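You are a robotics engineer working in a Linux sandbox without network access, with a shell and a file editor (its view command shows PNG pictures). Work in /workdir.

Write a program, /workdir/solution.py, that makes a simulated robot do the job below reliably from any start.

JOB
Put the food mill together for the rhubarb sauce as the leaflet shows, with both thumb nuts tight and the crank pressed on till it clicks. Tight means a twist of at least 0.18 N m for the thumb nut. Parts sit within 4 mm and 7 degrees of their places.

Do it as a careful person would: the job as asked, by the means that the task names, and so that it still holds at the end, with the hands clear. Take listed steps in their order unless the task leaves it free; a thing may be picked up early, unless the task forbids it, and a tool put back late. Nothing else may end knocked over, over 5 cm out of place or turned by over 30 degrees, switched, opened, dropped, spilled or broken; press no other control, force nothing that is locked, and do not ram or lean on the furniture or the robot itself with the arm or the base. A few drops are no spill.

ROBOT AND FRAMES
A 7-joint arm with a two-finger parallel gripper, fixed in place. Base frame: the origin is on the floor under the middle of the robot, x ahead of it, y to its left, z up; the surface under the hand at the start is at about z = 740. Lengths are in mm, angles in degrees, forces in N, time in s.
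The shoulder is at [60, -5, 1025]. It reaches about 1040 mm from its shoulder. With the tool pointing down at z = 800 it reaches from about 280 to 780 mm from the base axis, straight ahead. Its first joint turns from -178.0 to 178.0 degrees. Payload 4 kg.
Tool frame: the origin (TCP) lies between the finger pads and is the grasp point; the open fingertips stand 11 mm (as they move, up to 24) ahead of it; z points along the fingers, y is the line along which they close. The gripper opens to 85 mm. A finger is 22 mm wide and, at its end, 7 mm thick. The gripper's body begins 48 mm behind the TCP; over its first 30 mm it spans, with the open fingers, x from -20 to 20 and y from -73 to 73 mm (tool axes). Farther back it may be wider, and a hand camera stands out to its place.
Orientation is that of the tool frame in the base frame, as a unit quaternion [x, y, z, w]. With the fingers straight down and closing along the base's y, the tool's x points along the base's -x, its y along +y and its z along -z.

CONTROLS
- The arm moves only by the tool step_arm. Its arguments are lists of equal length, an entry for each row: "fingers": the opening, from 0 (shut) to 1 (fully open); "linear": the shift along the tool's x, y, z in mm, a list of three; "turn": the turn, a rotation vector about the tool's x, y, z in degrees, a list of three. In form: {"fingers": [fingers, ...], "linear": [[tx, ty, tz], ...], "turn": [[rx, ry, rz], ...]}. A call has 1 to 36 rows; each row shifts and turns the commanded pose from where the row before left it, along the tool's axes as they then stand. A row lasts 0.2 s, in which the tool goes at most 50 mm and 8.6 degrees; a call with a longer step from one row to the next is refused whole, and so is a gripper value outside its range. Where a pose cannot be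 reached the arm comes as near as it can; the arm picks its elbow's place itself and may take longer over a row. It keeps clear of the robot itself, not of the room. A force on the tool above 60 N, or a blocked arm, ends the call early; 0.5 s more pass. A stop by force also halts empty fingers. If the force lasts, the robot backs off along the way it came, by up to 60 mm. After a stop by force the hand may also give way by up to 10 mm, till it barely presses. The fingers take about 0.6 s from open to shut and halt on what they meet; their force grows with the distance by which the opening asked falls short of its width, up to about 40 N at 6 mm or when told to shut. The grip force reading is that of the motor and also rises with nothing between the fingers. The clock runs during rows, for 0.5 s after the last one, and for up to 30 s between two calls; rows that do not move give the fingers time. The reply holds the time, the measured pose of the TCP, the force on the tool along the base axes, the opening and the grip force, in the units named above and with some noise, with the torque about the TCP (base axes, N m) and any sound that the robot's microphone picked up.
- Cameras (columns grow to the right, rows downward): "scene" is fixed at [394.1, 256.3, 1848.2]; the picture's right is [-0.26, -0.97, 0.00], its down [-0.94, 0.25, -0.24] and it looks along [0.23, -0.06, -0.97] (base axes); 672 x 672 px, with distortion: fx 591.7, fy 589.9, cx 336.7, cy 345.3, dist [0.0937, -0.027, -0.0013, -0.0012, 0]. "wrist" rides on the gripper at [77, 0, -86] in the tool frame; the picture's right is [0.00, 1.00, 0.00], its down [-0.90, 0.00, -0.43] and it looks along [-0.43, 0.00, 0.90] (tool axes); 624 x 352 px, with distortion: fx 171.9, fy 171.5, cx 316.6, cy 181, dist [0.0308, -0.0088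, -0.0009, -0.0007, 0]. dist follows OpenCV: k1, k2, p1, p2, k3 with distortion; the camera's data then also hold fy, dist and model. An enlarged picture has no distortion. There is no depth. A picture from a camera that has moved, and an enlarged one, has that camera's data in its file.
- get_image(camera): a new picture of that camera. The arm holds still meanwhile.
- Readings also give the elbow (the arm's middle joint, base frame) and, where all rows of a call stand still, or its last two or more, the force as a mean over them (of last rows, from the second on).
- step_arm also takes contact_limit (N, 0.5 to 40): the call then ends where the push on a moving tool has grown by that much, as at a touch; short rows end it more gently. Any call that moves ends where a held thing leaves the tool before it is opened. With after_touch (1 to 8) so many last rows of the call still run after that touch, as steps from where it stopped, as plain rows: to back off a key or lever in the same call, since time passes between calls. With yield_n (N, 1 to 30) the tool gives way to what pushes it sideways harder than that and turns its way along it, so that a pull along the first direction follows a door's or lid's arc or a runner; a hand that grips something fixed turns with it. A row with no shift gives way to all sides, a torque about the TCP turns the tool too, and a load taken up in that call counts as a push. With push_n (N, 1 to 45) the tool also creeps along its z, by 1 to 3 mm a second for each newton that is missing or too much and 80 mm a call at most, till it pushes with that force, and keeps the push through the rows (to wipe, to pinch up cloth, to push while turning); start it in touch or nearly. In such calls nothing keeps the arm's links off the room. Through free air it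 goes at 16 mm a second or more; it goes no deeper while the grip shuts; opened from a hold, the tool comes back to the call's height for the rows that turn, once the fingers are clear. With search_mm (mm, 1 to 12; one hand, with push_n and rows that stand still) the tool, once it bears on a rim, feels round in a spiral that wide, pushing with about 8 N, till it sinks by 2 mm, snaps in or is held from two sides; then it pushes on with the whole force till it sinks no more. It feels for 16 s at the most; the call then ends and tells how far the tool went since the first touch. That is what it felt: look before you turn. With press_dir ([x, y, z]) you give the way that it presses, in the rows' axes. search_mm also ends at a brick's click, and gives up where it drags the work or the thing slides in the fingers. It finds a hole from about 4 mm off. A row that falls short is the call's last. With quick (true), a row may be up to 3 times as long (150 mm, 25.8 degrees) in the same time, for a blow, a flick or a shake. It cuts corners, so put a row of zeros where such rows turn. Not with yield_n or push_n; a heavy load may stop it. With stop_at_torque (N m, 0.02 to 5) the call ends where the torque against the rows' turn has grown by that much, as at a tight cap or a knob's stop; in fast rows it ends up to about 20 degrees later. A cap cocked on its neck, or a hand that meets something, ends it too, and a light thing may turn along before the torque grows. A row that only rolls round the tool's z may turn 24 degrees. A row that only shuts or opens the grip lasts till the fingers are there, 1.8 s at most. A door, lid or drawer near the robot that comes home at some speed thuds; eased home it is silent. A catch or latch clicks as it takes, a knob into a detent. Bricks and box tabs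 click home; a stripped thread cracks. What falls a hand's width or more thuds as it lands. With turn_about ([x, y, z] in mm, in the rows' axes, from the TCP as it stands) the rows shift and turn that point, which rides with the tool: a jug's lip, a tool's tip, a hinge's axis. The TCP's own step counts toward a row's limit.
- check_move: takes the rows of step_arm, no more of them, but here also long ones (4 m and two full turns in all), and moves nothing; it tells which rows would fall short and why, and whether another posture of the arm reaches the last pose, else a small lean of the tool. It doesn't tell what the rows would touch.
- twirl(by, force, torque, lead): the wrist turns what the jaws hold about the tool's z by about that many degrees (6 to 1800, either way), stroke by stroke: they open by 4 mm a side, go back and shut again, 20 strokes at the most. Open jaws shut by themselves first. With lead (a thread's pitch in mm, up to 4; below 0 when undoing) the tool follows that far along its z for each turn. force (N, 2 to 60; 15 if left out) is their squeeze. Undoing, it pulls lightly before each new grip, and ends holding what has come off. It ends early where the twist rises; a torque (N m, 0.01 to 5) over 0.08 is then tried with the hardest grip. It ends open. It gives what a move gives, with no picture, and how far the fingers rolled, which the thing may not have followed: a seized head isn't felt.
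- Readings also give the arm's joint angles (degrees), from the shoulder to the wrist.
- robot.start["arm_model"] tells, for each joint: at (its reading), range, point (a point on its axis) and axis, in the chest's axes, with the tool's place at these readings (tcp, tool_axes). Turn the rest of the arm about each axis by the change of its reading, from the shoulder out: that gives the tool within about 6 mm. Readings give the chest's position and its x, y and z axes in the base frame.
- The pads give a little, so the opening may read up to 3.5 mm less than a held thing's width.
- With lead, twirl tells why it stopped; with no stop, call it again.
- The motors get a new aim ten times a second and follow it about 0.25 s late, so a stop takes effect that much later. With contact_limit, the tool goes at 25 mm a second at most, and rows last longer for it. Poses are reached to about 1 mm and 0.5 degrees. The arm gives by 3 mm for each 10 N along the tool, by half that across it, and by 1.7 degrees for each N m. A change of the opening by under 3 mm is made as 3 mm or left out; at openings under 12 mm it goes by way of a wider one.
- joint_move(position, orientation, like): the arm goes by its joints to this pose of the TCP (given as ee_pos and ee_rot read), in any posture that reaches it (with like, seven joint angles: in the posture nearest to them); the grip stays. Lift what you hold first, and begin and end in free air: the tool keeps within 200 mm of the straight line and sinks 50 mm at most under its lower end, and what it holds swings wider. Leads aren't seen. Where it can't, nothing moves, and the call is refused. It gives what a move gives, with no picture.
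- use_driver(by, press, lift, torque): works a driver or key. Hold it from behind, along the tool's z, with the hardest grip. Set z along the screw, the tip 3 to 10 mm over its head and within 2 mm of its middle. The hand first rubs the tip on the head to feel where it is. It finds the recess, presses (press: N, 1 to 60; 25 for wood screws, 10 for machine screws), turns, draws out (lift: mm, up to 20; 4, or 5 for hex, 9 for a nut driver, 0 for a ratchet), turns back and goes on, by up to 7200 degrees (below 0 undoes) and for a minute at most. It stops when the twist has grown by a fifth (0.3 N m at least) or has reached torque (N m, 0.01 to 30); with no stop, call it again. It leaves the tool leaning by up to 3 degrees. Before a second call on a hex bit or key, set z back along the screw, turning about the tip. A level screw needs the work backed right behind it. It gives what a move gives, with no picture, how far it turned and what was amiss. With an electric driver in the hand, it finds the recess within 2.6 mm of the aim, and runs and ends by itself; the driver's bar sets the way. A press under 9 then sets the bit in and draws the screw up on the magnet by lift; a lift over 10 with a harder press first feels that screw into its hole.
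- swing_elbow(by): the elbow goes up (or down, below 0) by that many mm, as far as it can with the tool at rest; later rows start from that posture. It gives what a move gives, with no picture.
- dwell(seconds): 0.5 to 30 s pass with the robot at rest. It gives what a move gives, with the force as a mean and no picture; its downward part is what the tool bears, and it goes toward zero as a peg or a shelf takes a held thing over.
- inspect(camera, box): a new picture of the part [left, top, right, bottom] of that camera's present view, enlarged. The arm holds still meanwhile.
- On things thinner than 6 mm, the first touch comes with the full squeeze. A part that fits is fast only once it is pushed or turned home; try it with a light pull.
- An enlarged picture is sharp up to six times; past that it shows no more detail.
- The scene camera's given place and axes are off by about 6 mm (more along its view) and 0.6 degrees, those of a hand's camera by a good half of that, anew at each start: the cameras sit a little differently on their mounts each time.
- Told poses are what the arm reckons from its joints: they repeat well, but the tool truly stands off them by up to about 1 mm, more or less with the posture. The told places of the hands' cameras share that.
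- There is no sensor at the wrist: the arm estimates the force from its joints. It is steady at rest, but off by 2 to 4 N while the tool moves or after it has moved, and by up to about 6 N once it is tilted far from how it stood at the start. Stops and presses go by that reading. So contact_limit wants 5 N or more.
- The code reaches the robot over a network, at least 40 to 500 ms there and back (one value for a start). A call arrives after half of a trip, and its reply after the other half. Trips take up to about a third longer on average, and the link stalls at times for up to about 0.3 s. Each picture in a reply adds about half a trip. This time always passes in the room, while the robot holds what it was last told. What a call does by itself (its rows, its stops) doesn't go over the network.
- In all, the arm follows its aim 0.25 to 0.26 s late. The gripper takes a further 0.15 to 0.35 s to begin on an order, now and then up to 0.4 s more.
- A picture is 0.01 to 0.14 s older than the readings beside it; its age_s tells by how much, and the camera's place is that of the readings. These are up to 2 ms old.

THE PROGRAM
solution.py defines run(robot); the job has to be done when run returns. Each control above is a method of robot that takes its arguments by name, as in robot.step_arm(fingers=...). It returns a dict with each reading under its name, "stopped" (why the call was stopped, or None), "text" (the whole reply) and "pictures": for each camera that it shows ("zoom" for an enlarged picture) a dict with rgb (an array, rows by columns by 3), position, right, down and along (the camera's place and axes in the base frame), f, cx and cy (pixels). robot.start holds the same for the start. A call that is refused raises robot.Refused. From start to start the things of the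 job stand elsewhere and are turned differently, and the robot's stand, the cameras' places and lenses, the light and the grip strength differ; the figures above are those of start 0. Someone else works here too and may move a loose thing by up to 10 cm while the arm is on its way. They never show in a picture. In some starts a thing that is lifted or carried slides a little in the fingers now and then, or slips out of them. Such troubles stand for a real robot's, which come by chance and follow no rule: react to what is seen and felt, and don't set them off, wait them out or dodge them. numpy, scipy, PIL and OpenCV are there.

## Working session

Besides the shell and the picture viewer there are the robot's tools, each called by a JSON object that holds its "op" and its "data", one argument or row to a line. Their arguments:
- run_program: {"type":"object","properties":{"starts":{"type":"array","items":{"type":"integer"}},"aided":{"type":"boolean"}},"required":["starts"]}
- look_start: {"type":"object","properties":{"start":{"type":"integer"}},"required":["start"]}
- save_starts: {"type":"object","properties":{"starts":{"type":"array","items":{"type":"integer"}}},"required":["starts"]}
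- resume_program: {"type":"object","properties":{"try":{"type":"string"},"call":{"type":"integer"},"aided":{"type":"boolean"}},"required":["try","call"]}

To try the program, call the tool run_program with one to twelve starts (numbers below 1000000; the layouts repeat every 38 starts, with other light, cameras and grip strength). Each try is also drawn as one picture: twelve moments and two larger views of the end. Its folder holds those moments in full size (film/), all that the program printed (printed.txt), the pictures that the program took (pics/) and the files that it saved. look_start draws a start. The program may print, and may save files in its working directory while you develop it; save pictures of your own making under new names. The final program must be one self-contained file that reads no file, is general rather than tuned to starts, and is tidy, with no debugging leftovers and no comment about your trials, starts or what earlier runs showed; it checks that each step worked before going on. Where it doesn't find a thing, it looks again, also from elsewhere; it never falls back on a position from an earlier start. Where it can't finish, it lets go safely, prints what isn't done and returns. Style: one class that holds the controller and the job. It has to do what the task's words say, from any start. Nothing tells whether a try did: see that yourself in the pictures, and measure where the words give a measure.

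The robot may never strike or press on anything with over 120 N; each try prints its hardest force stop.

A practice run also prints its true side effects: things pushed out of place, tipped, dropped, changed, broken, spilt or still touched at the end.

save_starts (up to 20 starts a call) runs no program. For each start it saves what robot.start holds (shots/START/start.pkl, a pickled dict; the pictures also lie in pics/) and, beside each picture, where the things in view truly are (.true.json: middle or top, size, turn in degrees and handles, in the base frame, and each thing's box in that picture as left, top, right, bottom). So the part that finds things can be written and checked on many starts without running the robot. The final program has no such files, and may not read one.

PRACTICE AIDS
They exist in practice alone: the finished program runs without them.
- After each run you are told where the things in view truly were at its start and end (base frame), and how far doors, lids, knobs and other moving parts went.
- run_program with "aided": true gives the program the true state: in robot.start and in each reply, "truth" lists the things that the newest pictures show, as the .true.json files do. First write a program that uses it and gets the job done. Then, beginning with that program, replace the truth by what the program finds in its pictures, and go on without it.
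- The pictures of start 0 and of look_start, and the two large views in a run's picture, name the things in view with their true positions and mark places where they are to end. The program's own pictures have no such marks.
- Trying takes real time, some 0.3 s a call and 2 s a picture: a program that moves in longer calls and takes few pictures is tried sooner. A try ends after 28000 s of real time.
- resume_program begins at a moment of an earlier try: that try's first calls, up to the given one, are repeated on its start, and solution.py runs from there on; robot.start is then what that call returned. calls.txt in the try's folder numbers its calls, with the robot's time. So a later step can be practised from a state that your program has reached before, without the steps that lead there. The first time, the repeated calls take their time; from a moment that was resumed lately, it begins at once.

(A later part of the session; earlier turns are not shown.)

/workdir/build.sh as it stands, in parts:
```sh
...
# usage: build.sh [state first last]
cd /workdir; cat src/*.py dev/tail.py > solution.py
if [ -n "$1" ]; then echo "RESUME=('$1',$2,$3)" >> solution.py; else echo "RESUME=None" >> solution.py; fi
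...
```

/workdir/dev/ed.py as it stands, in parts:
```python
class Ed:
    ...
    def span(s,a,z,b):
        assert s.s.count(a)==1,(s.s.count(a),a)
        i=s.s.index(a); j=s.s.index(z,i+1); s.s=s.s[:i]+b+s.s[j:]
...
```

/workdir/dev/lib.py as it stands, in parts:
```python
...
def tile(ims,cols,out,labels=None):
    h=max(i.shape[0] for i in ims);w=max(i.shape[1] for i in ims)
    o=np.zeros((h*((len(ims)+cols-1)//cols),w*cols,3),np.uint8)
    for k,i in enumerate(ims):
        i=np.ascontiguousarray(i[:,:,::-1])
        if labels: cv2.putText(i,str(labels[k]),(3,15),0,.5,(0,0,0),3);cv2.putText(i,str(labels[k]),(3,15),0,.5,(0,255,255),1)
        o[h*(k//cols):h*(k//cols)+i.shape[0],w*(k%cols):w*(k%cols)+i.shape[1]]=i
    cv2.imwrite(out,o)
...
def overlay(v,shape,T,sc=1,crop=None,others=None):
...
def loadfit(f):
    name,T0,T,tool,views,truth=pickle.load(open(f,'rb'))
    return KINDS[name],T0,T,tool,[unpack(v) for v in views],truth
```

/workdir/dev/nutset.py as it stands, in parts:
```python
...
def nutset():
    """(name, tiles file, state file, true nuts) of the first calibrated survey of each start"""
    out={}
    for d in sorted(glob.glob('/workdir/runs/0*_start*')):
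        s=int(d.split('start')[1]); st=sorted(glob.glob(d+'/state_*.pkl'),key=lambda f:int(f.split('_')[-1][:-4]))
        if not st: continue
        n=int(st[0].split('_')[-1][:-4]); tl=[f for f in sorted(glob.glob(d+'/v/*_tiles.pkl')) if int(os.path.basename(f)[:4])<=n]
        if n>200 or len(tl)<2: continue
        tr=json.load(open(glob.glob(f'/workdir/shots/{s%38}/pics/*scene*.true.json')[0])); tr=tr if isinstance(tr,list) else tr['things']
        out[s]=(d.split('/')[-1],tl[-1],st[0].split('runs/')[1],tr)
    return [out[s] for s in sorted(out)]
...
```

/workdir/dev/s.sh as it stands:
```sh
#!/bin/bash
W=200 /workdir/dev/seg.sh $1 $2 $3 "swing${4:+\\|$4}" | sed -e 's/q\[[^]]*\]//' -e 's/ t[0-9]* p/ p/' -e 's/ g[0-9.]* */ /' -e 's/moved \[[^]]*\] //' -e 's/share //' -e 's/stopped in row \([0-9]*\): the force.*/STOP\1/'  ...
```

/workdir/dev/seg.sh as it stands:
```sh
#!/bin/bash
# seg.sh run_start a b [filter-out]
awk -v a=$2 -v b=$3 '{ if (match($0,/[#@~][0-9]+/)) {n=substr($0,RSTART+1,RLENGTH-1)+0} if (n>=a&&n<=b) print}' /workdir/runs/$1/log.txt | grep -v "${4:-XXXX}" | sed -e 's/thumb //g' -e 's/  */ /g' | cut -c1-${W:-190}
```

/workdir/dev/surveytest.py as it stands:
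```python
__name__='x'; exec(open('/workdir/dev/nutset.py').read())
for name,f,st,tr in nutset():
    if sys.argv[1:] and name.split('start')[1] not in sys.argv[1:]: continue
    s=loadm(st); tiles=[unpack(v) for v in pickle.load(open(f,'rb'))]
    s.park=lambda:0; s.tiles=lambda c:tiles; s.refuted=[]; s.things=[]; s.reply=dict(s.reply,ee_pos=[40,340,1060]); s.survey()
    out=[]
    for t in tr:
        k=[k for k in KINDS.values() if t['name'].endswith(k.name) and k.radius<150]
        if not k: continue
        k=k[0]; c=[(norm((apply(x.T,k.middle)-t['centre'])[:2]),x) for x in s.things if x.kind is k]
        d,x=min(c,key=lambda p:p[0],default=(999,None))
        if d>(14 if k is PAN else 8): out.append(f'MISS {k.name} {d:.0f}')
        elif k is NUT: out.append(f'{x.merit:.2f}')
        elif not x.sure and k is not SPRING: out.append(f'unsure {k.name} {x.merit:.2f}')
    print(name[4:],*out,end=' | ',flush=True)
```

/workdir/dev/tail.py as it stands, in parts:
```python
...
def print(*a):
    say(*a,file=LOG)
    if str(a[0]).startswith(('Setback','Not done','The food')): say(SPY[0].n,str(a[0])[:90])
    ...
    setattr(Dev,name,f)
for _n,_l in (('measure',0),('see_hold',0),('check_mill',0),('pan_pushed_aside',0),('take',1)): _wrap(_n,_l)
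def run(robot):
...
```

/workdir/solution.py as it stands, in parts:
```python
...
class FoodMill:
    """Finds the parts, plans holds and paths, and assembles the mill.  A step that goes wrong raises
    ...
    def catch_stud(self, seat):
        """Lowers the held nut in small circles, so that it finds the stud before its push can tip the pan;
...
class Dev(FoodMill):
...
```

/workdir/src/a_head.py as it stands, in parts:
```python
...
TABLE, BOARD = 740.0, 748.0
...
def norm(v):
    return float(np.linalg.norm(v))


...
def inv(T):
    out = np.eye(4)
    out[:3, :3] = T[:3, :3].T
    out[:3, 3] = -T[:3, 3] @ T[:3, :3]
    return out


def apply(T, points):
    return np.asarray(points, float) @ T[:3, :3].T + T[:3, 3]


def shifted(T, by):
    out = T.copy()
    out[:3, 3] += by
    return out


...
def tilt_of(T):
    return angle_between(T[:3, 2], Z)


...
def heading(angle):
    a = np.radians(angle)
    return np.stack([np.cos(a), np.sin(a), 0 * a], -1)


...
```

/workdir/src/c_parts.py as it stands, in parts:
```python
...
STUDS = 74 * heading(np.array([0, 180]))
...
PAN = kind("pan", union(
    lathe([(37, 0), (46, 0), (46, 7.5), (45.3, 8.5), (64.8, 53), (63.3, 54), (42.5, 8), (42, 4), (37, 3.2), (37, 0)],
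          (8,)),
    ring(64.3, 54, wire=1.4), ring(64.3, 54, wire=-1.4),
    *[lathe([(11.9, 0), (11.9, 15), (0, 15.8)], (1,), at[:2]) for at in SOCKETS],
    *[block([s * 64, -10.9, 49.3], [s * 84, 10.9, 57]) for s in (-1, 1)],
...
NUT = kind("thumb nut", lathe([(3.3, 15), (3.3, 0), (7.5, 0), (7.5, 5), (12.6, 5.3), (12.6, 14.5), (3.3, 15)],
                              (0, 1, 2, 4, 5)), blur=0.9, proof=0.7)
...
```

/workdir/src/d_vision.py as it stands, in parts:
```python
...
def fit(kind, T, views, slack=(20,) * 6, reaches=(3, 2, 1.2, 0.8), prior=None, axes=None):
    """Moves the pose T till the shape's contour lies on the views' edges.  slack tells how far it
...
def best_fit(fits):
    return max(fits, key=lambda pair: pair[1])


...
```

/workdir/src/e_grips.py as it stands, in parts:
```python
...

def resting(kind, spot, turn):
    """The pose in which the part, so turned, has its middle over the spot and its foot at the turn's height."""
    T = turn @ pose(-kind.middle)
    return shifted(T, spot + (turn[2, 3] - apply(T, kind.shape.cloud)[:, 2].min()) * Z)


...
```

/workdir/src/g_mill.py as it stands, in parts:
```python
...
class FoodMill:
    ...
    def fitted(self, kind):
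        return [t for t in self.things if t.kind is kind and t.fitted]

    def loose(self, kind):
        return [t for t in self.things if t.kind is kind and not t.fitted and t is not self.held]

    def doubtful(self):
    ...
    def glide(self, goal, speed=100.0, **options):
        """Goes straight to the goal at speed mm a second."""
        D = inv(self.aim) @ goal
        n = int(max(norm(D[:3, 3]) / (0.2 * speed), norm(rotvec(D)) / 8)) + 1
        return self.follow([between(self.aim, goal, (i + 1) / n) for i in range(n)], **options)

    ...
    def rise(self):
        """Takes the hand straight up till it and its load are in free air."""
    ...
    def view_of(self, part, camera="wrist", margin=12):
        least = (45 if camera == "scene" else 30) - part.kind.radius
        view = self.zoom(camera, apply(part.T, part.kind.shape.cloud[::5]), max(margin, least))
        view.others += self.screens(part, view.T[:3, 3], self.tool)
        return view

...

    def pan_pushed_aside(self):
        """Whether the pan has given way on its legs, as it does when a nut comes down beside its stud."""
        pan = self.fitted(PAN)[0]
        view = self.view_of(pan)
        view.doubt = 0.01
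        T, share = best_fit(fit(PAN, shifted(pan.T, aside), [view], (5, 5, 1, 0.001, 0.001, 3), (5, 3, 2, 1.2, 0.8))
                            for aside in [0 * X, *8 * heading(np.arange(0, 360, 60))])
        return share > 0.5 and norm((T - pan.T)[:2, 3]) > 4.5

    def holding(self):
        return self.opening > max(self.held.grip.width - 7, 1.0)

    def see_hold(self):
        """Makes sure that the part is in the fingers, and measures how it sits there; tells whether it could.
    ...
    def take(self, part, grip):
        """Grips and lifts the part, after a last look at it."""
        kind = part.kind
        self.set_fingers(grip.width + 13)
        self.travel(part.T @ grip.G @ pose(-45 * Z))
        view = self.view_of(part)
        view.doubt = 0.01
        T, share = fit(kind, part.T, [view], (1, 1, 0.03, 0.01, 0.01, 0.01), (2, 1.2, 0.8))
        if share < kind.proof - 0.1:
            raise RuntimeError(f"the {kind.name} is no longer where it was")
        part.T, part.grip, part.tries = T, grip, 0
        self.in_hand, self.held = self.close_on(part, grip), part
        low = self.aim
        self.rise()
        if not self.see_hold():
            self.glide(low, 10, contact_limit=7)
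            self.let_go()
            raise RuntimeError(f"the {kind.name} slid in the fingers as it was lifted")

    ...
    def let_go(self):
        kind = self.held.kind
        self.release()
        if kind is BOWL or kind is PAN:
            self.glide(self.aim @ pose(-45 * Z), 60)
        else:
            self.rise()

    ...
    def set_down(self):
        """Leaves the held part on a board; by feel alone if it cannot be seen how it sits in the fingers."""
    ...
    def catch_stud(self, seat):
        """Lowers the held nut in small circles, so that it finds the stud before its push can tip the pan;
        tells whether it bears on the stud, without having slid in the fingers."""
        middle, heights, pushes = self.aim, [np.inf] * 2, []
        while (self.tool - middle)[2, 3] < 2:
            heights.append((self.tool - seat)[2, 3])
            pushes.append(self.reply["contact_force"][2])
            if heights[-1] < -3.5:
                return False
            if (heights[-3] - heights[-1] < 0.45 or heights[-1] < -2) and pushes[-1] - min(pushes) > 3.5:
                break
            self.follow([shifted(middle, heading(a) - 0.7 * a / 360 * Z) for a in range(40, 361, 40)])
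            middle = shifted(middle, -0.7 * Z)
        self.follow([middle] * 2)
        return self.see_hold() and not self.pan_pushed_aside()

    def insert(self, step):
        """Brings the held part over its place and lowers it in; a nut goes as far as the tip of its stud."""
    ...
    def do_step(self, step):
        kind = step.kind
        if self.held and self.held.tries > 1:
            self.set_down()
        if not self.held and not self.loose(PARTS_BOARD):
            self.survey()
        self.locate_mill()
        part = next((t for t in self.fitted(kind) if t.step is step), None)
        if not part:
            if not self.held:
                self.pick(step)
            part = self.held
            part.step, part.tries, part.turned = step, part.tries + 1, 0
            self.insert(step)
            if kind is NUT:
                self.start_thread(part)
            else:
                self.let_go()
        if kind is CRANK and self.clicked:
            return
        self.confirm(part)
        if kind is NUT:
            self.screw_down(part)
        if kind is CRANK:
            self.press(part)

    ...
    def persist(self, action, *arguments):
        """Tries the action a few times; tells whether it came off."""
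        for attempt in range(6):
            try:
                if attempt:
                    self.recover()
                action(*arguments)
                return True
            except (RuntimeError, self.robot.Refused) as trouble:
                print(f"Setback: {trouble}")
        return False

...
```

```bash
cd /workdir && cat > dev/t2.py <<'E'
import re,glob,numpy as np
rows=[]
for f in sorted(glob.glob('runs/02[5-9]_start*/log.txt')):
    L=open(f).read().split('\n')
    for i,l in enumerate(L):
        if 'hold thumb nut' in l and i+2<len(L) and ' insert ' in L[i+2]:
            m=re.search(r'err \[(.*?)\] ttilt (\d+)',l)
            if not m: continue
            err=np.array(m[1].split(),float); ih=np.array(re.search(r'\[(.*?)\]',L[i+1])[1].split(),float)
            z0=float(re.search(r' p\[(.*?)\]',L[i+2])[1].split(',')[2])
            j=i+3
            while ' insert ' in L[j] or 'catch_stud' in L[j]: j+=1
            z1=float(re.search(r' p\[(.*?)\]',L[j-1])[1].split(',')[2])
            after=''
            if 'hold thumb' in L[j] and 'err' in L[j]:
                a=np.array(re.search(r'at \[(.*?)\]',L[j])[1].split(),float); e=np.array(re.search(r'err \[(.*?)\]',L[j])[1].split(),float)
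                after=f'{a[2]-e[2]:.0f} t'+re.search(r'ttilt (\d+)',L[j])[1]
            rows.append((ih[2],err[2],z1-z0+16,f[5:-8],l.split()[0],after,'FAIL' if any('Setback' in x for x in L[j:j+4]) else ''))
a=np.array([r[:3] for r in rows]); print(len(a)); print(np.polyfit(a[:,0],a[:,1],1),np.polyfit(a[:,0],a[:,2],1),a.mean(0),a.std(0))
print(np.histogram(a[:,2],np.arange(-5,5.1,.5)))
for r in sorted(rows,key=lambda r:r[2]):
    if abs(r[2]-.5)>1.1 or r[-1] or abs(r[0])>1.3: print('%.2f %.1f %.1f'%r[:3],*r[3:])
E
python3 dev/t2.py; cat /tmp/st.txt
```

```text
127
[-0.4464731  -0.04490632] [-0.23946454  0.55133202] [ 0.08283465 -0.08188976  0.53149606] [1.1317048  0.86819727 2.41033538]
(array([ 0,  2,  1,  1,  2,  1,  2,  2, 12, 24, 27, 19, 13,  8,  3,  2,  4,
        2,  0,  0]), array([-5. , -4.5, -4. , -3.5, -3. , -2.5, -2. , -1.5, -1. , -0.5,  0. ,
        0.5,  1. ,  1.5,  2. ,  2.5,  3. ,  3.5,  4. ,  4.5,  5. ]))
1.17 -0.9 -4.1 027_start81 @769  FAIL
-2.07 1.6 -4.1 029_start59 @553  FAIL
0.11 -0.2 -3.8 027_start81 @727  FAIL
2.74 -1.8 -3.4 026_start89 @865  FAIL
0.29 -0.3 -3.0 026_start91 @631  FAIL
0.16 0.6 -2.7 025_start86 @488 903 t0 FAIL
1.90 -0.9 -2.1 025_start83 @565 903 t1 
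4.20 -2.9 -1.7 025_start81 @782 904 t1 
-2.19 -0.7 -1.7 025_start83 @714 903 t0 
-0.13 0.2 -1.5 028_start65 @529  
0.03 -0.6 -1.2 027_start23 @474 903 t0 
1.11 -1.4 -1.0 029_start99 @633 903 t0 FAIL
0.74 0.1 -0.9 025_start76 @492 903 t1 
1.62 -0.9 -0.9 028_start59 @678 903 t0 
0.49 -1.1 -0.8 028_start63 @467 904 t0 
0.99 -1.0 -0.8 029_start116 @502 904 t0 
-0.22 -0.1 -0.8 029_start65 @585 904 t0 
0.78 -0.1 -0.8 027_start24 @684  
2.18 -1.4 -0.7 026_start91 @663 903 t0 
0.47 -0.2 -0.7 026_start89 @534 903 t0 
-1.00 0.3 -0.6 025_start82 @630 903 t0 
0.06 0.6 -0.6 026_start90 @675 903 t0 
-0.94 1.0 -0.2 029_start59 @526 903 t0 FAIL
1.04 -0.5 -0.1 029_start96 @714 904 t0 FAIL
0.96 -0.1 0.7 029_start96 @485 904 t0 FAIL
-1.94 -0.2 0.8 027_start81 @511 903 t0 
-1.32 1.2 0.9 025_start80 @459 903 t0 
0.01 0.1 0.9 027_start26 @634 903 t0 FAIL
1.83 -1.3 1.0 027_start23 @634 903 t1 
-0.05 0.6 1.2 028_start64 @635 903 t0 FAIL
-3.22 0.2 1.2 025_start84 @724 903 t1 
-7.04 1.2 1.2 025_start86 @522 903 t0 
-1.36 0.7 1.2 028_start114 @488 903 t0 
-0.14 0.0 1.4 025_start77 @470 903 t0 FAIL
0.31 0.5 1.6 027_start24 @541 903 t0 
0.46 -0.3 1.7 026_start94 @676 905 t3 
-0.14 0.0 1.7 028_start114 @740 903 t0 
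0.94 0.6 1.7 025_start81 @636 903 t0 FAIL
-0.86 1.8 1.7 028_start27 @721 903 t0 
2.02 -0.7 1.9 025_start81 @684 904 t2 FAIL
-0.17 0.5 1.9 027_start85 @674 904 t0 
0.17 0.0 2.3 026_start92 @725 903 t1 
-0.18 -0.3 2.3 027_start92 @879 904 t1 
-1.17 0.7 2.4 025_start87 @634 904 t0 
0.09 1.0 2.5 029_start101 @682 903 t1 
0.09 -0.7 2.6 029_start99 @477 906 t6 
-0.29 2.3 3.0 028_start27 @530 903 t0 
-0.65 3.0 3.2 026_start95 @495 904 t5 
-1.52 1.6 3.3 026_start91 @819  
-0.97 1.6 3.4 029_start65 @751 903 t1 
-0.61 1.0 3.5 025_start81 @754  
-0.06 1.5 3.8 027_start93 @922 906 t16 
0.95 -0.9 16.0 029_start99 @547  FAIL
0.25 0.0 16.3 029_start99 @565  FAIL
Traceback (most recent call last):
  File "/workdir/dev/surveytest.py", line 2, in <module>
    for name,f,st,tr in nutset():
                        ~~~~~~^^
  File "<string>", line 11, in nutset
IndexError: list index out of range

real	0m0.545s
user	0m0.609s
sys	0m0.027s
```

```bash
cd /workdir && ls shots | tr '\n' ' '; sed -i 's/        tr=json.load(open(glob/        if not os.path.exists(f"\/workdir\/shots\/{s%38}"): continue\n        tr=json.load(open(glob/' dev/nutset.py
(time python3 dev/surveytest.py 76 77 78 79 80 81 82 83 84 85 86 87 88 89 90 91 92 93 94 95) > /tmp/st.txt 2>&1 &
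cat > dev/t3.py <<'E'
exec(open('/workdir/dev/lib.py').read())
import re
ims=[]
for f in sorted(glob.glob('runs/029*/v/*_aside.pkl')):
    kind,T0,T,tool,views,truth=loadfit(f); v=views[0]
    n=int(f.split('/')[-1][:4]); holds=[g for g in sorted(glob.glob(f.rsplit('/',1)[0]+'/*_hold.pkl')) if int(g.split('/')[-1][:4])<n]
    _,_,Tn,tn,_,_=loadfit(holds[-2]); nut=tool@inv(tn)@Tn
    at=min(STUDS,key=lambda a:norm(apply(T0,a)-nut[:3,3]))+71*Z
    out=[]
    for sl in ((5,5,1,.001,.001,3),(5,5,1,2,2,3)):
        T,share=best_fit(fit(PAN,shifted(T0,aside),[v],sl,(5,3,2,1.2,.8)) for aside in [0*X,*8*heading(np.arange(0,360,60))])
        out.append(f'sh {share:.2f} tilt {tilt_of(T):.1f} moved {norm((apply(T,at)-apply(T0,at))[:2]):.1f} to nut {norm((apply(T,at)-nut[:3,3])[:2]):.1f} |')
    tr=[(t['name'][-3:],t['centre'][2],t['tilt']) for t in truth if t['name'].endswith('pan') or 'nut' in t['name'] and norm(t['centre']-nut[:3,3])<20]
    print(f[9:-10],*out,tr)
    ims.append(overlay(v,PAN.shape,T))
tile(ims[:6],3,'/tmp/a.png')
E
python3 dev/t3.py
```

```text
0 1 10 11 12 13 14 15 16 17 18 19 2 3 4 5 6 7 8 9 start101/v/0488 sh 0.70 tilt 0.0 moved 1.6 to nut 1.1 | sh 0.73 tilt 1.9 moved 1.2 to nut 1.1 | [('pan', 861.0, 0), ('nut', 903.0, 0)]
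start101/v/0692 sh 0.66 tilt 0.0 moved 0.2 to nut 0.7 | sh 0.72 tilt 1.0 moved 1.1 to nut 1.5 | [('pan', 861.0, 1), ('nut', 903.0, 1)]
start102/v/0491 sh 0.72 tilt 0.0 moved 1.5 to nut 0.9 | sh 0.68 tilt 2.8 moved 4.6 to nut 3.7 | [('pan', 861.0, 0), ('nut', 903.0, 0)]
start102/v/0638 sh 0.71 tilt 0.0 moved 0.6 to nut 0.2 | sh 0.73 tilt 0.6 moved 0.8 to nut 0.2 | [('pan', 861.0, 0), ('nut', 903.0, 0)]
start103/v/0543 sh 0.77 tilt 0.0 moved 1.5 to nut 1.2 | sh 0.83 tilt 1.3 moved 1.4 to nut 1.1 | [('pan', 861.0, 0), ('nut', 904.0, 0)]
start103/v/0762 sh 0.71 tilt 0.0 moved 0.4 to nut 0.5 | sh 0.75 tilt 0.5 moved 0.3 to nut 0.4 | [('pan', 861.0, 0), ('nut', 903.0, 0)]
start115/v/0480 sh 0.69 tilt 0.0 moved 1.4 to nut 0.5 | sh 0.65 tilt 2.8 moved 1.2 to nut 1.9 | [('pan', 861.0, 0), ('nut', 903.0, 0)]
start115/v/0633 sh 0.80 tilt 0.0 moved 0.8 to nut 1.1 | sh 0.83 tilt 1.3 moved 1.7 to nut 2.2 | [('pan', 861.0, 0), ('nut', 903.0, 0)]
start116/v/0516 sh 0.82 tilt 0.0 moved 1.1 to nut 1.9 | sh 0.80 tilt 0.5 moved 1.6 to nut 2.3 | [('pan', 861.0, 0), ('nut', 903.0, 0)]
start116/v/0718 sh 0.76 tilt 0.0 moved 0.9 to nut 0.3 | sh 0.75 tilt 0.2 moved 0.9 to nut 0.5 | [('pan', 861.0, 0), ('nut', 903.0, 0)]
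start65/v/0597 sh 0.79 tilt 0.0 moved 0.1 to nut 0.4 | sh 0.80 tilt 1.5 moved 0.5 to nut 0.8 | [('pan', 861.0, 0), ('nut', 904.0, 0)]
start65/v/0760 sh 0.78 tilt 0.0 moved 0.6 to nut 1.1 | sh 0.78 tilt 0.7 moved 1.3 to nut 1.7 | [('pan', 862.0, 1), ('nut', 903.0, 1)]
start96/v/0579 sh 0.63 tilt 0.0 moved 0.7 to nut 1.3 | sh 0.72 tilt 1.2 moved 0.7 to nut 1.3 | [('pan', 861.0, 0), ('nut', 903.0, 0)]
start96/v/0797 sh 0.78 tilt 0.0 moved 0.4 to nut 0.5 | sh 0.78 tilt 0.6 moved 0.6 to nut 0.6 | [('pan', 861.0, 0), ('nut', 903.0, 0)]
start97/v/0481 sh 0.78 tilt 0.0 moved 0.9 to nut 0.6 | sh 0.79 tilt 1.0 moved 1.5 to nut 1.3 | [('pan', 861.0, 0), ('nut', 904.0, 5)]
start97/v/0631 sh 0.81 tilt 0.0 moved 0.6 to nut 0.6 | sh 0.81 tilt 0.3 moved 0.8 to nut 0.6 | [('pan', 861.0, 0), ('nut', 903.0, 0)]
start98/v/0513 sh 0.73 tilt 0.0 moved 1.0 to nut 0.5 | sh 0.72 tilt 0.8 moved 1.3 to nut 0.2 | [('pan', 861.0, 0), ('nut', 903.0, 0)]
start98/v/0715 sh 0.65 tilt 0.0 moved 0.5 to nut 0.9 | sh 0.64 tilt 0.8 moved 1.3 to nut 1.4 | [('pan', 861.0, 0), ('nut', 903.0, 0)]
start99/v/0489 sh 0.77 tilt 0.0 moved 5.9 to nut 5.8 | sh 0.77 tilt 0.1 moved 4.6 to nut 4.5 | [('pan', 861.0, 0), ('nut', 906.0, 6)]
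```

View /tmp/a.png

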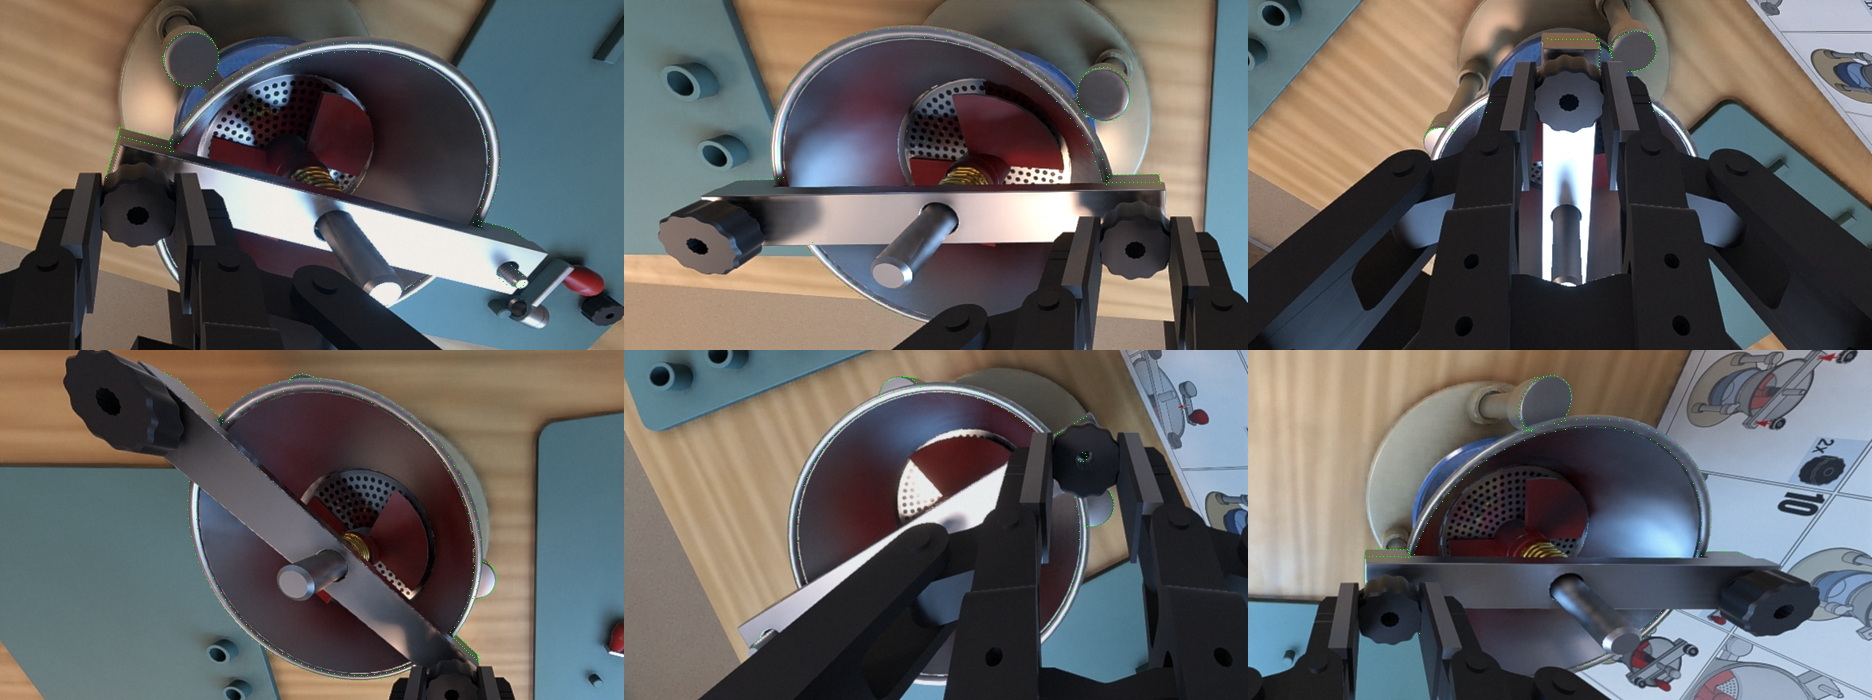

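```bash
cd /workdir && dev/s.sh 029_start99 566 760 "catch_stud\|measure paddle" | cut -c1-125
```

```text
 #566 insert p[597.0,184.0,945.0] F[-0.4,2.8,4.1] w23.5 
 #567 insert p[597.7,184.5,945.3] F[1.0,1.2,2.2] w23.5 cont=8 STOP3
Setback: the nut did not o in
 #568 rise p[597.1,184.3,976.4] F[-1.1,0.2,1.1] w23.5 
== begin 9 nut call 568 rt 964 cpu 66
@574 hold nut 0.92 at [549.4 430.5 794.9] tilt 0.1 yaw 0.2 err [-0.6 -0.5 -0.1] ttilt 0 tyaw 23
 ih [-0.07 -0.03 0.29 0.11 0.04 0.08] pitch 0 bite 2 lean 0
 #575 set_down p[550.0,429.8,784.8] F[0.2,1.7,2.0] w23.5 cont=7
 #576 set_down p[550.1,430.0,779.7] F[-1.0,-1.5,1.5] w23.5 cont=7
 #577 set_fingers p[550.1,430.0,779.7] F[-0.8,-1.3,0.5] w36.8 
 #578 rise p[549.2,430.2,812.5] F[0.3,1.0,1.0] w36.8 
 ~581 truth new nut [550.0, 430.0, 756.0] 23.0 0
@586 measure bridge 0.88 at [666.1 156.3 885.1] tilt 0.0 yaw -22.2 err [ 0.1 -0.7 -0.9] ttilt 0 tyaw 158
@592 measure nut 0.88 at [600.7 179.1 899.7] tilt 39.0 yaw 12.4 err [-0.3 0.1 -0.3] ttilt 39 tyaw -32
 #593 set_fingers p[544.3,157.3,999.3] F[-1.0,1.7,0.2] w36.8 
 #597 reach_for p[605.9,170.7,917.6] F[-0.4,0.8,0.0] w36.8 cont=9
 #598 set_fingers p[605.7,170.1,918.4] F[-0.4,0.5,2.6] w23.5 
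@598 pre nut 0.94 at [600.7 179.7 899.7] tilt 39.0 yaw -151.8 err [-0.3 0.7 -0.3] ttilt 39 tyaw -32
 #599 rise p[605.8,169.8,949.7] F[-0.1,0.1,-0.6] w23.5 
@600 hold nut 0.82 at [601.5 177.4 934.8] tilt 39.1 yaw -151.8 err [ 1.5 -2.6 0.8] ttilt 42 tyaw -34
 ih [ 0.05 0.02 -0.58 -0.07 -0.11 -0.15] pitch 10 bite 5 lean 29
 #601 take p[605.5,169.1,919.9] F[0.5,2.6,1.4] w23.5 cont=7
 #602 set_fingers p[605.7,169.2,917.9] F[-1.0,-0.5,-2.2] w36.8 heard: thud
 #603 rise p[606.1,169.0,950.7] F[-0.7,0.0,-0.4] w36.8 heard: thud
Setback: the nut slid in the fingers as it was lifted
 #604 rise p[606.2,169.7,982.8] F[-0.7,1.7,-0.9] w36.8 
== begin 9 nut call 604 rt 1019 cpu 69
 ~607 truth new nut [-706.0, 184.0, 8.0] 94.0 0
@612 measure bridge 0.83 at [665.9 155.9 885.1] tilt 0.0 yaw -22.8 err [-0.1 -0.1 -0.9] ttilt 0 tyaw 157
@618 measure nut 0.85 at [549.7 430.2 755.7] tilt 1.5 yaw 1.8 err [-0.3 0.2 -0.3] ttilt 0 tyaw 23
 #619 set_fingers p[508.2,471.5,853.5] F[-0.9,1.6,1.2] w36.8 
 #623 reach_for p[549.8,430.3,779.9] F[0.7,1.5,0.6] w36.8 cont=9
 #624 set_fingers p[549.8,430.2,779.8] F[0.7,1.5,0.5] w23.5 
@624 pre nut 0.83 at [550. 430. 755.7] tilt 0.0 yaw -88.2 err [ 0. 0. -0.3] ttilt 0 tyaw 23
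 #625 rise p[549.6,430.1,812.1] F[-0.3,0.1,-1.0] w23.5 
@626 hold nut 0.88 at [549.8 430.1 787.6] tilt 0.0 yaw -88.2 err [-0.2 0.1 -0.4] ttilt 0 tyaw 23
 ih [ 0.23 -0.06 0.17 0.24 0.02 0.12] pitch 0 bite 2 lean 0
@632 mill bridge 0.89 at [666.9 155.6 885.1] tilt 0.0 yaw -22.7 err [ 0.9 -0.4 -0.9] ttilt 0 tyaw 157
@633 hold nut 0.82 at [597.6 184.1 924.6] tilt 0.1 yaw 52.4 err [-0.4 0.1 -1.4] ttilt 0 tyaw 164
 ih [ 0.23 -0.06 1.11 0.24 0.03 0.12] pitch 0 bite 2 lean 0
 #634 insert p[598.5,184.1,945.1] F[-0.2,1.0,0.9] w23.5 
 #635 insert p[598.6,184.2,933.4] F[0.7,1.4,2.0] w23.5 cont=8
@645 hold nut 0.87 at [599. 185. 900.7] tilt 0.4 yaw 52.4 err [ 1. -1. -2.3] ttilt 0 tyaw 165
 ih [ 0.23 -0.06 1.11 0.24 0.03 0.12] pitch 0 bite 2 lean 1
Setback: the nut did not o in
 #646 rise p[599.1,184.8,966.6] F[-2.7,0.5,0.7] w23.5 
== begin 9 nut call 646 rt 1112 cpu 76
@656 measure bridge 0.86 at [665.4 156. 885.1] tilt 0.0 yaw -22.6 err [-0.6 0. -0.9] ttilt 0 tyaw 157
Setback: stopped in row 10: the held thing left the tool; the commanded pose is now the measured one
 #660 rise p[608.0,364.0,901.9] F[0.7,0.6,1.7] w0.0 
 ~666 truth new nut [623.0, 397.0, 755.0] -88.0 180
@680 survey stand 0.85 [666 156] t0; leaflet 0.85 [879 137] t1; board 0.86 [ 662 -135] t0; board 0.80 [650 410] t0; crank 1.1
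Not done: nut, nut, crank
```

```bash
cd /workdir && python3 - <<'E'
import sys; sys.path.insert(0,'/workdir/dev')
from ed import Ed
with Ed('src/g_mill.py') as e:
    e("""        return [t for t in self.things if t.kind is kind and not t.fitted and t is not self.held]
""","""        \"\"\"The things of this kind that lie about; one that lies on the mill is in the way and comes first.\"\"\"
        things = [t for t in self.things if t.kind is kind and not t.fitted and t is not self.held]
        return sorted(things, key=on_table)
""")
    e.span("    def pan_pushed_aside(self):","    def holding(self):",'''    def stud_astray(self):
        """Whether the pan has given way on its legs, as it does when the held nut comes down beside its stud."""
        pan, nut = self.fitted(PAN)[0], self.tool @ self.in_hand
        view = self.view_of(pan)
        view.doubt = 0.01
        T, share = best_fit(fit(PAN, shifted(pan.T, aside), [view], (5, 5, 1, 0.001, 0.001, 3), (5, 3, 2, 1.2, 0.8))
                            for aside in [0 * X, *8 * heading(np.arange(0, 360, 60))])
        return share < 0.4 or all(norm(stud[:2] - nut[:2, 3]) > 3.5 for stud in apply(T, STUDS))

''')
    e("""        low = self.aim
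        self.rise()
        if not self.see_hold():
            self.glide(low, 10, contact_limit=7)
            self.let_go()
""","""        low, lay_safe = self.aim, on_table(part)
        self.rise()
        if not self.see_hold():
            if lay_safe:
                self.glide(low, 10, contact_limit=7)
                self.let_go()
            else:
                self.set_down()
""")
    e("""        tells whether it bears on the stud, without having slid in the fingers.\"\"\"""","""        tells whether it has the stud's tip in its hole.\"\"\"""")
    e("""            if heights[-1] < -3.5:
                return False
""","""            if heights[-1] < -3.5 or heights[-1] < min(0.5, heights[-2] - 0.3) and self.stud_astray():
                return False
""")
    e("return self.see_hold() and not self.pan_pushed_aside()","return not self.stud_astray()")
    e("if self.held and self.held.tries > 1:","if self.held and self.held.tries > (kind is not NUT):")
    e("for attempt in range(6):","for attempt in range(9):")
with Ed('src/e_grips.py') as e:
    e("def resting(kind, spot, turn):",'''def on_table(thing):
    return apply(thing.T, thing.kind.middle)[2] < TABLE + 80


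def resting(kind, spot, turn):''')
with Ed('dev/tail.py') as e:
    e("('pan_pushed_aside',0)","('stud_astray',0)")
E
grep -n "def holding" -B3 -A3 src/g_mill.py; cat dev/ed.py; ls runs/029_start99/*.pkl; cat /tmp/st.txt; cat build.sh
```

```text
506-                            for aside in [0 * X, *8 * heading(np.arange(0, 360, 60))])
507-        return share < 0.4 or all(norm(stud[:2] - nut[:2, 3]) > 3.5 for stud in apply(T, STUDS))
508-
509:    def holding(self):
510-        return self.opening > max(self.held.grip.width - 7, 1.0)
511-
512-    def see_hold(self):
class Ed:
    def __init__(s,p): s.p='/workdir/'+p; s.s=open(s.p).read()
    def __enter__(s): return s
    def __call__(s,a,b):
        assert s.s.count(a)==1,(s.s.count(a),a)
        s.s=s.s.replace(a,b)
    def span(s,a,z,b):
        assert s.s.count(a)==1,(s.s.count(a),a)
        i=s.s.index(a); j=s.s.index(z,i+1); s.s=s.s[:i]+b+s.s[j:]
    def __exit__(s,e,*a):
        if e is None: open(s.p,'w').write(s.s)
runs/029_start99/state_120.pkl
runs/029_start99/state_159.pkl
runs/029_start99/state_199.pkl
runs/029_start99/state_239.pkl
runs/029_start99/state_277.pkl
runs/029_start99/state_319.pkl
runs/029_start99/state_359.pkl
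runs/029_start99/state_402.pkl
runs/029_start99/state_444.pkl
runs/029_start99/state_514.pkl
runs/029_start99/state_550.pkl
runs/029_start99/state_568.pkl
runs/029_start99/state_604.pkl
runs/029_start99/state_646.pkl
runs/029_start99/state_80.pkl
start76 1.28 1.17 | #!/bin/bash
# usage: build.sh [state first last]
cd /workdir; cat src/*.py dev/tail.py > solution.py
if [ -n "$1" ]; then echo "RESUME=('$1',$2,$3)" >> solution.py; else echo "RESUME=None" >> solution.py; fi
python -m py_compile solution.py
```

```bash
cd /workdir && ./build.sh 029_start99/state_444.pkl 9 10 && cat >> solution.py <<'E'
SAB=[np.array(v,float) for v in ([3,0,-2],[0,3,-1],[-2.2,-2.2,-1.5])]
def _cs(s,seat):
    if SAB:
        d=SAB.pop(0); s.in_hand=inv(s.tool)@shifted(s.tool@s.in_hand,-d); s.glide(shifted(s.aim,d*[1,1,0]),10); seat=shifted(seat,d)
    return FoodMill.catch_stud(s,seat)
Dev.catch_stud=_cs
Dev.screw_down=lambda s,n:0
E
cat /tmp/st.txt
```

```text
start76 1.28 1.17 | start77 1.26 1.26 | 
```

{"op": "resume_program", "data": {
  "try": "029_start99",
  "call": 444,
  "aided": true
}}

```text
start 99: the program ran to its end; ended at 745 s after 64 calls; force stops 0; side effects: none; picture: runs/030_start99/film.png
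truly, at the start (base frame, mm): mill stand middle [666.0, 156.0, 755.0], turned -83.0 degrees; mill leg middle [540.0, 310.0, 790.0], turned 90.0 degrees; mill leg middle [590.0, 310.0, 790.0], turned 90.0 degrees; mill leg middle [640.0, 310.0, 790.0], turned 90.0 degrees; sauce bowl middle [561.0, 532.0, 771.0], turned 175.0 degrees; mill pan middle [750.0, 488.0, 784.0], turned -120.0 degrees; sieve disc middle [522.0, -243.0, 759.0], turned 174.0 degrees; mill paddle middle [571.0, -13.0, 793.0], turned -174.0 degrees; mill spring middle [600.0, -144.0, 759.0], turned 112.0 degrees; mill bridge middle [782.0, -132.0, 759.0], turned -89.0 degrees; thumb nut middle [510.0, -108.0, 755.0], turned -74.0 degrees; thumb nut middle [716.0, -263.0, 756.0], turned 75.0 degrees; mill crank middle [728.0, -62.0, 760.0], turned -59.0 degrees; mill parts board middle [662.0, -134.0, 750.0], turned -89.0 degrees
truly, at the end (base frame, mm): mill stand middle [666.0, 156.0, 755.0], turned -83.0 degrees; mill leg middle [623.0, 212.0, 794.0], turned -151.0 degrees; sauce bowl middle [666.0, 156.0, 775.0], turned 69.0 degrees; mill pan middle [663.0, 149.0, 861.0], turned 158.0 degrees; sieve disc middle [665.0, 155.0, 840.0], turned 80.0 degrees; mill paddle middle [666.0, 155.0, 877.0], turned 158.0 degrees; mill spring middle [665.0, 155.0, 871.0], turned 14.0 degrees; mill bridge middle [666.0, 156.0, 886.0], turned 158.0 degrees; thumb nut middle [510.0, -108.0, 756.0], turned -74.0 degrees; thumb nut middle [597.0, 185.0, 903.0], turned -61.0 degrees; mill crank middle [728.0, -62.0, 760.0], turned -59.0 degrees; mill pan board middle [650.0, 410.0, 751.0], turned -90.0 degrees; mill parts board middle [662.0, -134.0, 750.0], turned -89.0 degrees
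```

```bash
cd /workdir && dev/s.sh 030_start99 474 520
```

```text
@483 mill bridge 0.78 at [665.6 156.2 885.4] tilt 0.0 yaw -22.3 err [-0.4 0.2 -0.6] ttilt 0 tyaw 157
@484 hold nut 0.86 at [597.4 184.4 925.3] tilt 0.1 yaw -82.5 err [-0.6 -0.6 -0.7] ttilt 0 tyaw 30
 ih [ 0.5 -0.03 0.54 0.11 0.1 0.05] pitch 5 bite 6 lean 5
 #485 insert p[595.1,184.1,939.9] F[0.0,-0.3,1.6] w23.5 
 #486 insert p[595.5,184.1,928.7] F[0.5,0.4,1.3] w23.5 cont=8
 #487 _cs p[598.2,183.5,928.7] F[0.4,1.6,1.1] w23.5 
 #488 catch_stud p[599.6,183.6,928.6] F[0.6,1.7,1.1] w23.5 
 #489 catch_stud p[598.9,183.5,928.0] F[1.0,1.1,0.3] w23.5 
 #490 catch_stud p[599.1,183.9,927.4] F[-1.6,1.3,0.2] w23.5 
 #491 catch_stud p[599.8,183.9,926.9] F[0.1,1.4,2.8] w23.5 
 #492 catch_stud p[599.3,184.2,925.8] F[1.4,-0.1,2.2] w23.5 
 #493 catch_stud p[599.1,184.0,925.4] F[-1.2,-0.6,0.4] w23.5 
 #494 catch_stud p[598.7,183.9,925.0] F[-0.5,0.8,1.3] w23.5 
 #495 catch_stud p[598.6,183.8,925.1] F[-1.3,1.3,3.5] w23.5 
 #496 catch_stud p[599.0,183.6,925.1] F[-0.4,2.0,3.8] w23.5 
 #497 catch_stud p[598.1,184.3,925.0] F[-0.2,0.7,2.8] w23.5 
@498 astray pan 0.70 at [665.5 156.9 861.5] tilt 0.0 yaw 157.6 err [-1. -0.5 0.5] ttilt 0 tyaw 158
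 #499 twist p[596.9,183.4,924.9] F[-0.7,1.8,3.5] w23.5 
 #500 set_fingers p[597.0,183.4,923.4] F[-0.4,1.4,0.6] w36.8 
 #501 twist p[598.0,183.0,924.0] F[-0.4,0.4,1.4] w36.8 
 #502 rise p[597.8,183.8,956.1] F[-0.9,1.2,0.2] w36.8 
@508 measure nut 0.92 at [596.6 184.8 902.9] tilt 2.7 yaw -81.8 err [-0.4 -0.2 -0.1] ttilt 0 tyaw -61
```

```bash
cd /workdir && sed -i 's/(\[3,0,-2\],\[0,3,-1\],\[-2.2,-2.2,-1.5\])/([5,0,-2],[0,4.5,-1],[-3,-3,-1.5],[-2,2,0])/' solution.py && tail -8 solution.py | head -3
```

```text
RESUME=('029_start99/state_444.pkl',9,10)
SAB=[np.array(v,float) for v in ([5,0,-2],[0,4.5,-1],[-3,-3,-1.5],[-2,2,0])]
def _cs(s,seat):
```

{"op": "resume_program", "data": {
  "try": "029_start99",
  "call": 444,
  "aided": true
}}

```text
start 99: the program ran to its end; ended at 992 s after 222 calls; force stops 0; side effects: mill nut1 on the floor; picture: runs/031_start99/film.png
truly, at the start (base frame, mm): mill stand middle [666.0, 156.0, 755.0], turned -83.0 degrees; mill leg middle [540.0, 310.0, 790.0], turned 90.0 degrees; mill leg middle [590.0, 310.0, 790.0], turned 90.0 degrees; mill leg middle [640.0, 310.0, 790.0], turned 90.0 degrees; sauce bowl middle [561.0, 532.0, 771.0], turned 175.0 degrees; mill pan middle [750.0, 488.0, 784.0], turned -120.0 degrees; sieve disc middle [522.0, -243.0, 759.0], turned 174.0 degrees; mill paddle middle [571.0, -13.0, 793.0], turned -174.0 degrees; mill spring middle [600.0, -144.0, 759.0], turned 112.0 degrees; mill bridge middle [782.0, -132.0, 759.0], turned -89.0 degrees; thumb nut middle [510.0, -108.0, 755.0], turned -74.0 degrees; thumb nut middle [716.0, -263.0, 756.0], turned 75.0 degrees; mill crank middle [728.0, -62.0, 760.0], turned -59.0 degrees; mill parts board middle [662.0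, -134.0, 750.0], turned -89.0 degrees
truly, at the end (base frame, mm): mill stand middle [666.0, 156.0, 755.0], turned -83.0 degrees; mill leg middle [624.0, 212.0, 794.0], turned -152.0 degrees; sauce bowl middle [666.0, 156.0, 775.0], turned 69.0 degrees; mill pan middle [662.0, 148.0, 861.0], turned 157.0 degrees; sieve disc middle [665.0, 155.0, 840.0], turned 80.0 degrees; mill paddle middle [666.0, 155.0, 877.0], turned 157.0 degrees; mill spring middle [666.0, 154.0, 871.0], turned 13.0 degrees; mill bridge middle [666.0, 156.0, 886.0], turned 157.0 degrees; thumb nut middle [597.0, 185.0, 903.0], turned -104.0 degrees; mill crank middle [728.0, -62.0, 760.0], turned -59.0 degrees; mill pan board middle [650.0, 410.0, 751.0], turned -90.0 degrees; mill parts board middle [662.0, -134.0, 750.0], turned -89.0 degrees
516 Setback: the thumb nut does not sit in its place
584 Setback: the thumb nut does not sit in its place
```

```bash
cd /workdir && dev/s.sh 031_start99 474 800 "measure paddle\|set_fing\|rise\|reach_for\| ih\|insert\| pre " | cut -c1-110
```

```text
@476 mill bridge 0.78 at [665.7 156.2 885.4] tilt 0.0 yaw -22.3 err [-0.3 0.2 -0.6] ttilt 0 tyaw 157
@477 hold nut 0.84 at [597.1 184.6 924.8] tilt 0.2 yaw -82.2 err [-0.9 -0.4 -1.2] ttilt 1 tyaw 32
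 ih [-0.2 0.03 2.36 -0.12 0.3 0.01] pitch 5 bite 6 lean 4
 #480 _cs p[600.8,184.3,930.5] F[-1.0,1.5,-0.3] w24.0 
 #481 catch_stud p[601.4,183.9,929.6] F[0.2,2.7,1.1] w24.0 
 #482 catch_stud p[601.2,184.2,929.7] F[0.1,0.6,0.1] w24.0 
 #483 catch_stud p[601.1,184.2,929.2] F[-0.9,0.3,0.0] w24.0 
 #484 catch_stud p[601.4,184.3,927.9] F[1.4,0.8,0.0] w24.0 
 #485 catch_stud p[601.1,183.9,927.7] F[0.1,0.1,0.7] w24.0 
 #486 catch_stud p[601.3,184.5,927.4] F[0.2,1.2,0.7] w24.0 
 #487 catch_stud p[601.3,184.1,926.4] F[-1.8,2.3,0.6] w24.0 
 #488 catch_stud p[601.2,184.0,926.4] F[0.1,0.4,1.5] w24.0 
 #489 catch_stud p[601.0,184.2,926.4] F[-1.8,1.4,2.5] w24.0 
 #490 catch_stud p[600.9,184.3,926.4] F[-1.5,0.8,2.8] w24.0 
 #491 catch_stud p[600.6,184.4,926.3] F[-1.4,1.0,2.9] w24.0 
@492 astray pan 0.72 at [665.5 156.7 861.5] tilt 0.0 yaw 157.8 err [-0.9 -0.6 0.5] ttilt 0 tyaw 158
 #493 twist p[596.6,180.7,926.4] F[2.1,0.1,3.0] w24.0 
 #495 twist p[600.3,184.7,925.3] F[0.8,0.2,-0.4] w36.8 heard: thud
@502 measure nut 0.34 at [599.3 183.3 900.2] tilt 8.7 yaw -82.8 err [-3.7 -1.7 -3.8] ttilt 1 tyaw 32
@502 measure nut 0.44 at [595.4 185.9 903.4] tilt 92.0 yaw 67.3 err [-7.6 0.9 -0.6] ttilt 1 tyaw 32
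@510 measure bridge 0.79 at [665.6 156.2 885.1] tilt 0.0 yaw -22.5 err [-0.4 0.2 -0.9] ttilt 0 tyaw 158
@516 measure nut 0.32 at [597.9 183.8 897.2] tilt 0.5 yaw -82.4 err [-5.1 -1.2 -6.8] ttilt 1 tyaw 32
@516 measure nut 0.50 at [591.4 187.2 887.4] tilt 71.5 yaw 12.2 err [-11.6 2.2 -16.6] ttilt 1 tyaw 32
Setback: the nut does not sit in its place
== begin 9 nut call 517 rt 113 cpu 8
@525 measure bridge 0.81 at [665.6 156.3 885.1] tilt 0.0 yaw -22.5 err [-0.4 0.3 -0.9] ttilt 0 tyaw 158
@531 measure nut 0.89 at [ 509.6 -107.9 755.6] tilt 2.8 yaw -1.0 err [-0.4 0.1 -0.4] ttilt 0 tyaw -74
@542 hold nut 0.92 at [ 509.6 -107.7 788.8] tilt 0.0 yaw -97.8 err [-0.4 0.3 32.8] ttilt 0 tyaw -74
 ih [-0.2 -0.02 -1.08 0.12 0.12 -0.06] pitch 0 bite 6 lean 0
@549 mill bridge 0.84 at [665.5 156.1 885. ] tilt 0.0 yaw -22.5 err [-0.5 0.1 -1. ] ttilt 0 tyaw 158
@550 hold nut 0.88 at [597.2 185.1 924.4] tilt 0.2 yaw -82.5 err [-5.8 0.1 20.4] ttilt 1 tyaw 32
 ih [-0.21 -0.02 -0.47 0.13 0.14 -0.06] pitch 0 bite 6 lean 0
 #553 _cs p[597.1,189.2,927.7] F[0.9,2.5,1.9] w23.5 
 #554 catch_stud p[598.2,188.4,926.8] F[0.5,1.2,-0.9] w23.5 
 #555 catch_stud p[598.6,188.5,925.7] F[-0.7,1.0,0.2] w23.5 
 #556 catch_stud p[598.5,188.6,924.9] F[0.6,2.7,1.1] w23.5 
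 #557 catch_stud p[598.4,188.7,924.5] F[2.0,0.3,-0.5] w23.5 
 #558 catch_stud p[598.7,188.7,924.5] F[-1.5,2.1,3.3] w23.5 
 #559 catch_stud p[598.0,189.1,924.4] F[0.5,1.7,3.5] w23.5 
@560 astray pan 0.74 at [665.1 156.9 860.6] tilt 0.0 yaw 158.3 err [-1.3 -0.4 -0.4] ttilt 0 tyaw 158
 #561 twist p[602.2,184.2,924.7] F[0.4,0.6,2.7] w23.5 
 #563 twist p[597.3,188.5,923.7] F[0.4,1.0,1.4] w36.8 
@570 measure nut 0.42 at [599.2 183.4 900.7] tilt 9.8 yaw -82.8 err [-3.8 -1.6 -3.3] ttilt 1 tyaw 32
@570 measure nut 0.91 at [605.7 185.1 900.2] tilt 40.7 yaw -9.3 err [ 2.7 0.1 -3.8] ttilt 1 tyaw 32
@578 measure bridge 0.83 at [665.4 156.3 885.1] tilt 0.0 yaw -22.6 err [-0.6 0.3 -0.9] ttilt 0 tyaw 158
@584 measure nut 0.45 at [596.6 184.5 902.7] tilt 4.3 yaw -7.0 err [-6.4 -0.5 -1.3] ttilt 1 tyaw 32
@584 measure nut 0.82 at [605.9 185.2 900.7] tilt 36.2 yaw -4.4 err [ 2.9 0.2 -3.3] ttilt 1 tyaw 32
Setback: the nut does not sit in its place
== begin 9 nut call 585 rt 205 cpu 14
@593 measure bridge 0.89 at [665.6 156.3 885.1] tilt 0.0 yaw -22.6 err [-0.4 0.3 -0.9] ttilt 0 tyaw 158
@599 measure nut 0.87 at [605.8 185.1 900.7] tilt 38.2 yaw -0.6 err [ 2.8 0.1 -3.3] ttilt 1 tyaw 32
@607 hold nut 0.93 at [606.5 185.3 932.2] tilt 38.2 yaw -78.9 err [ 3.5 0.3 28.2] ttilt 1 tyaw 32
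 ih [ 0.14 0.01 -0.02 -0.04 0.19 -0.24] pitch 25 bite 5 lean 13
@613 hold nut 0.87 at [549.4 430.1 794.2] tilt 0.3 yaw 0.1 err [ -53.6 245.1 -109.8] ttilt 1 tyaw 32
 ih [ 0.14 -0. 0.2 -0.03 0.17 -0.27] pitch 25 bite 5 lean 25
 #614 set_down p[549.3,422.0,779.5] F[-0.5,2.0,-0.8] w25.5 cont=7
 #615 set_down p[549.6,422.1,775.4] F[-1.1,2.1,-0.9] w25.5 cont=7
@623 measure nut 0.87 at [549.3 429.1 755.3] tilt 1.5 yaw 2.9 err [ -53.7 244.1 -148.7] ttilt 1 tyaw 32
@637 hold nut 0.90 at [548.9 429.2 787. ] tilt 0.0 yaw -113.9 err [ -54.1 244.2 -117. ] ttilt 1 tyaw 32
 ih [-0.45 -0.01 0.46 0.05 0.24 -0.08] pitch 0 bite 6 lean 0
@643 mill bridge 0.83 at [665.4 156.2 885.1] tilt 0.0 yaw -22.5 err [-0.6 0.2 -0.9] ttilt 0 tyaw 158
@644 hold nut 0.90 at [597.1 185.1 924.8] tilt 0.4 yaw -82.7 err [-5.9 0.1 20.8] ttilt 1 tyaw 32
 ih [-0.45 -0.01 0.23 0.04 0.25 -0.09] pitch 0 bite 6 lean 1
 #647 _cs p[595.2,181.2,928.5] F[-1.1,1.0,0.6] w23.5 
 #648 catch_stud p[595.6,181.3,927.6] F[-0.7,0.4,0.0] w23.5 
 #649 catch_stud p[595.5,181.5,927.2] F[0.2,-0.7,2.2] w23.5 
 #650 catch_stud p[595.7,181.4,925.2] F[-1.0,0.5,-0.4] w23.5 
 #651 catch_stud p[595.7,181.5,925.4] F[-0.1,-0.3,1.1] w23.5 
 #652 catch_stud p[596.3,181.1,924.6] F[-0.1,1.4,1.6] w23.5 
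 #653 catch_stud p[595.9,181.0,924.6] F[0.0,1.3,3.2] w23.5 
 #654 catch_stud p[596.0,181.6,924.5] F[-0.4,1.1,5.5] w23.5 
 #655 catch_stud p[595.7,181.5,924.4] F[1.3,1.4,4.5] w23.5 
@656 astray pan 0.73 at [665. 157.1 861.5] tilt 0.0 yaw 157.9 err [-1.4 -0.3 0.5] ttilt 0 tyaw 158
 #657 twist p[595.2,186.5,923.6] F[0.8,1.4,2.8] w23.5 
 #659 twist p[595.8,181.6,922.6] F[-0.3,1.5,1.1] w36.8 
@666 measure nut 0.91 at [596.6 184.7 903.3] tilt 1.5 yaw -82.9 err [-6.4 -0.3 -0.7] ttilt 1 tyaw 32
```

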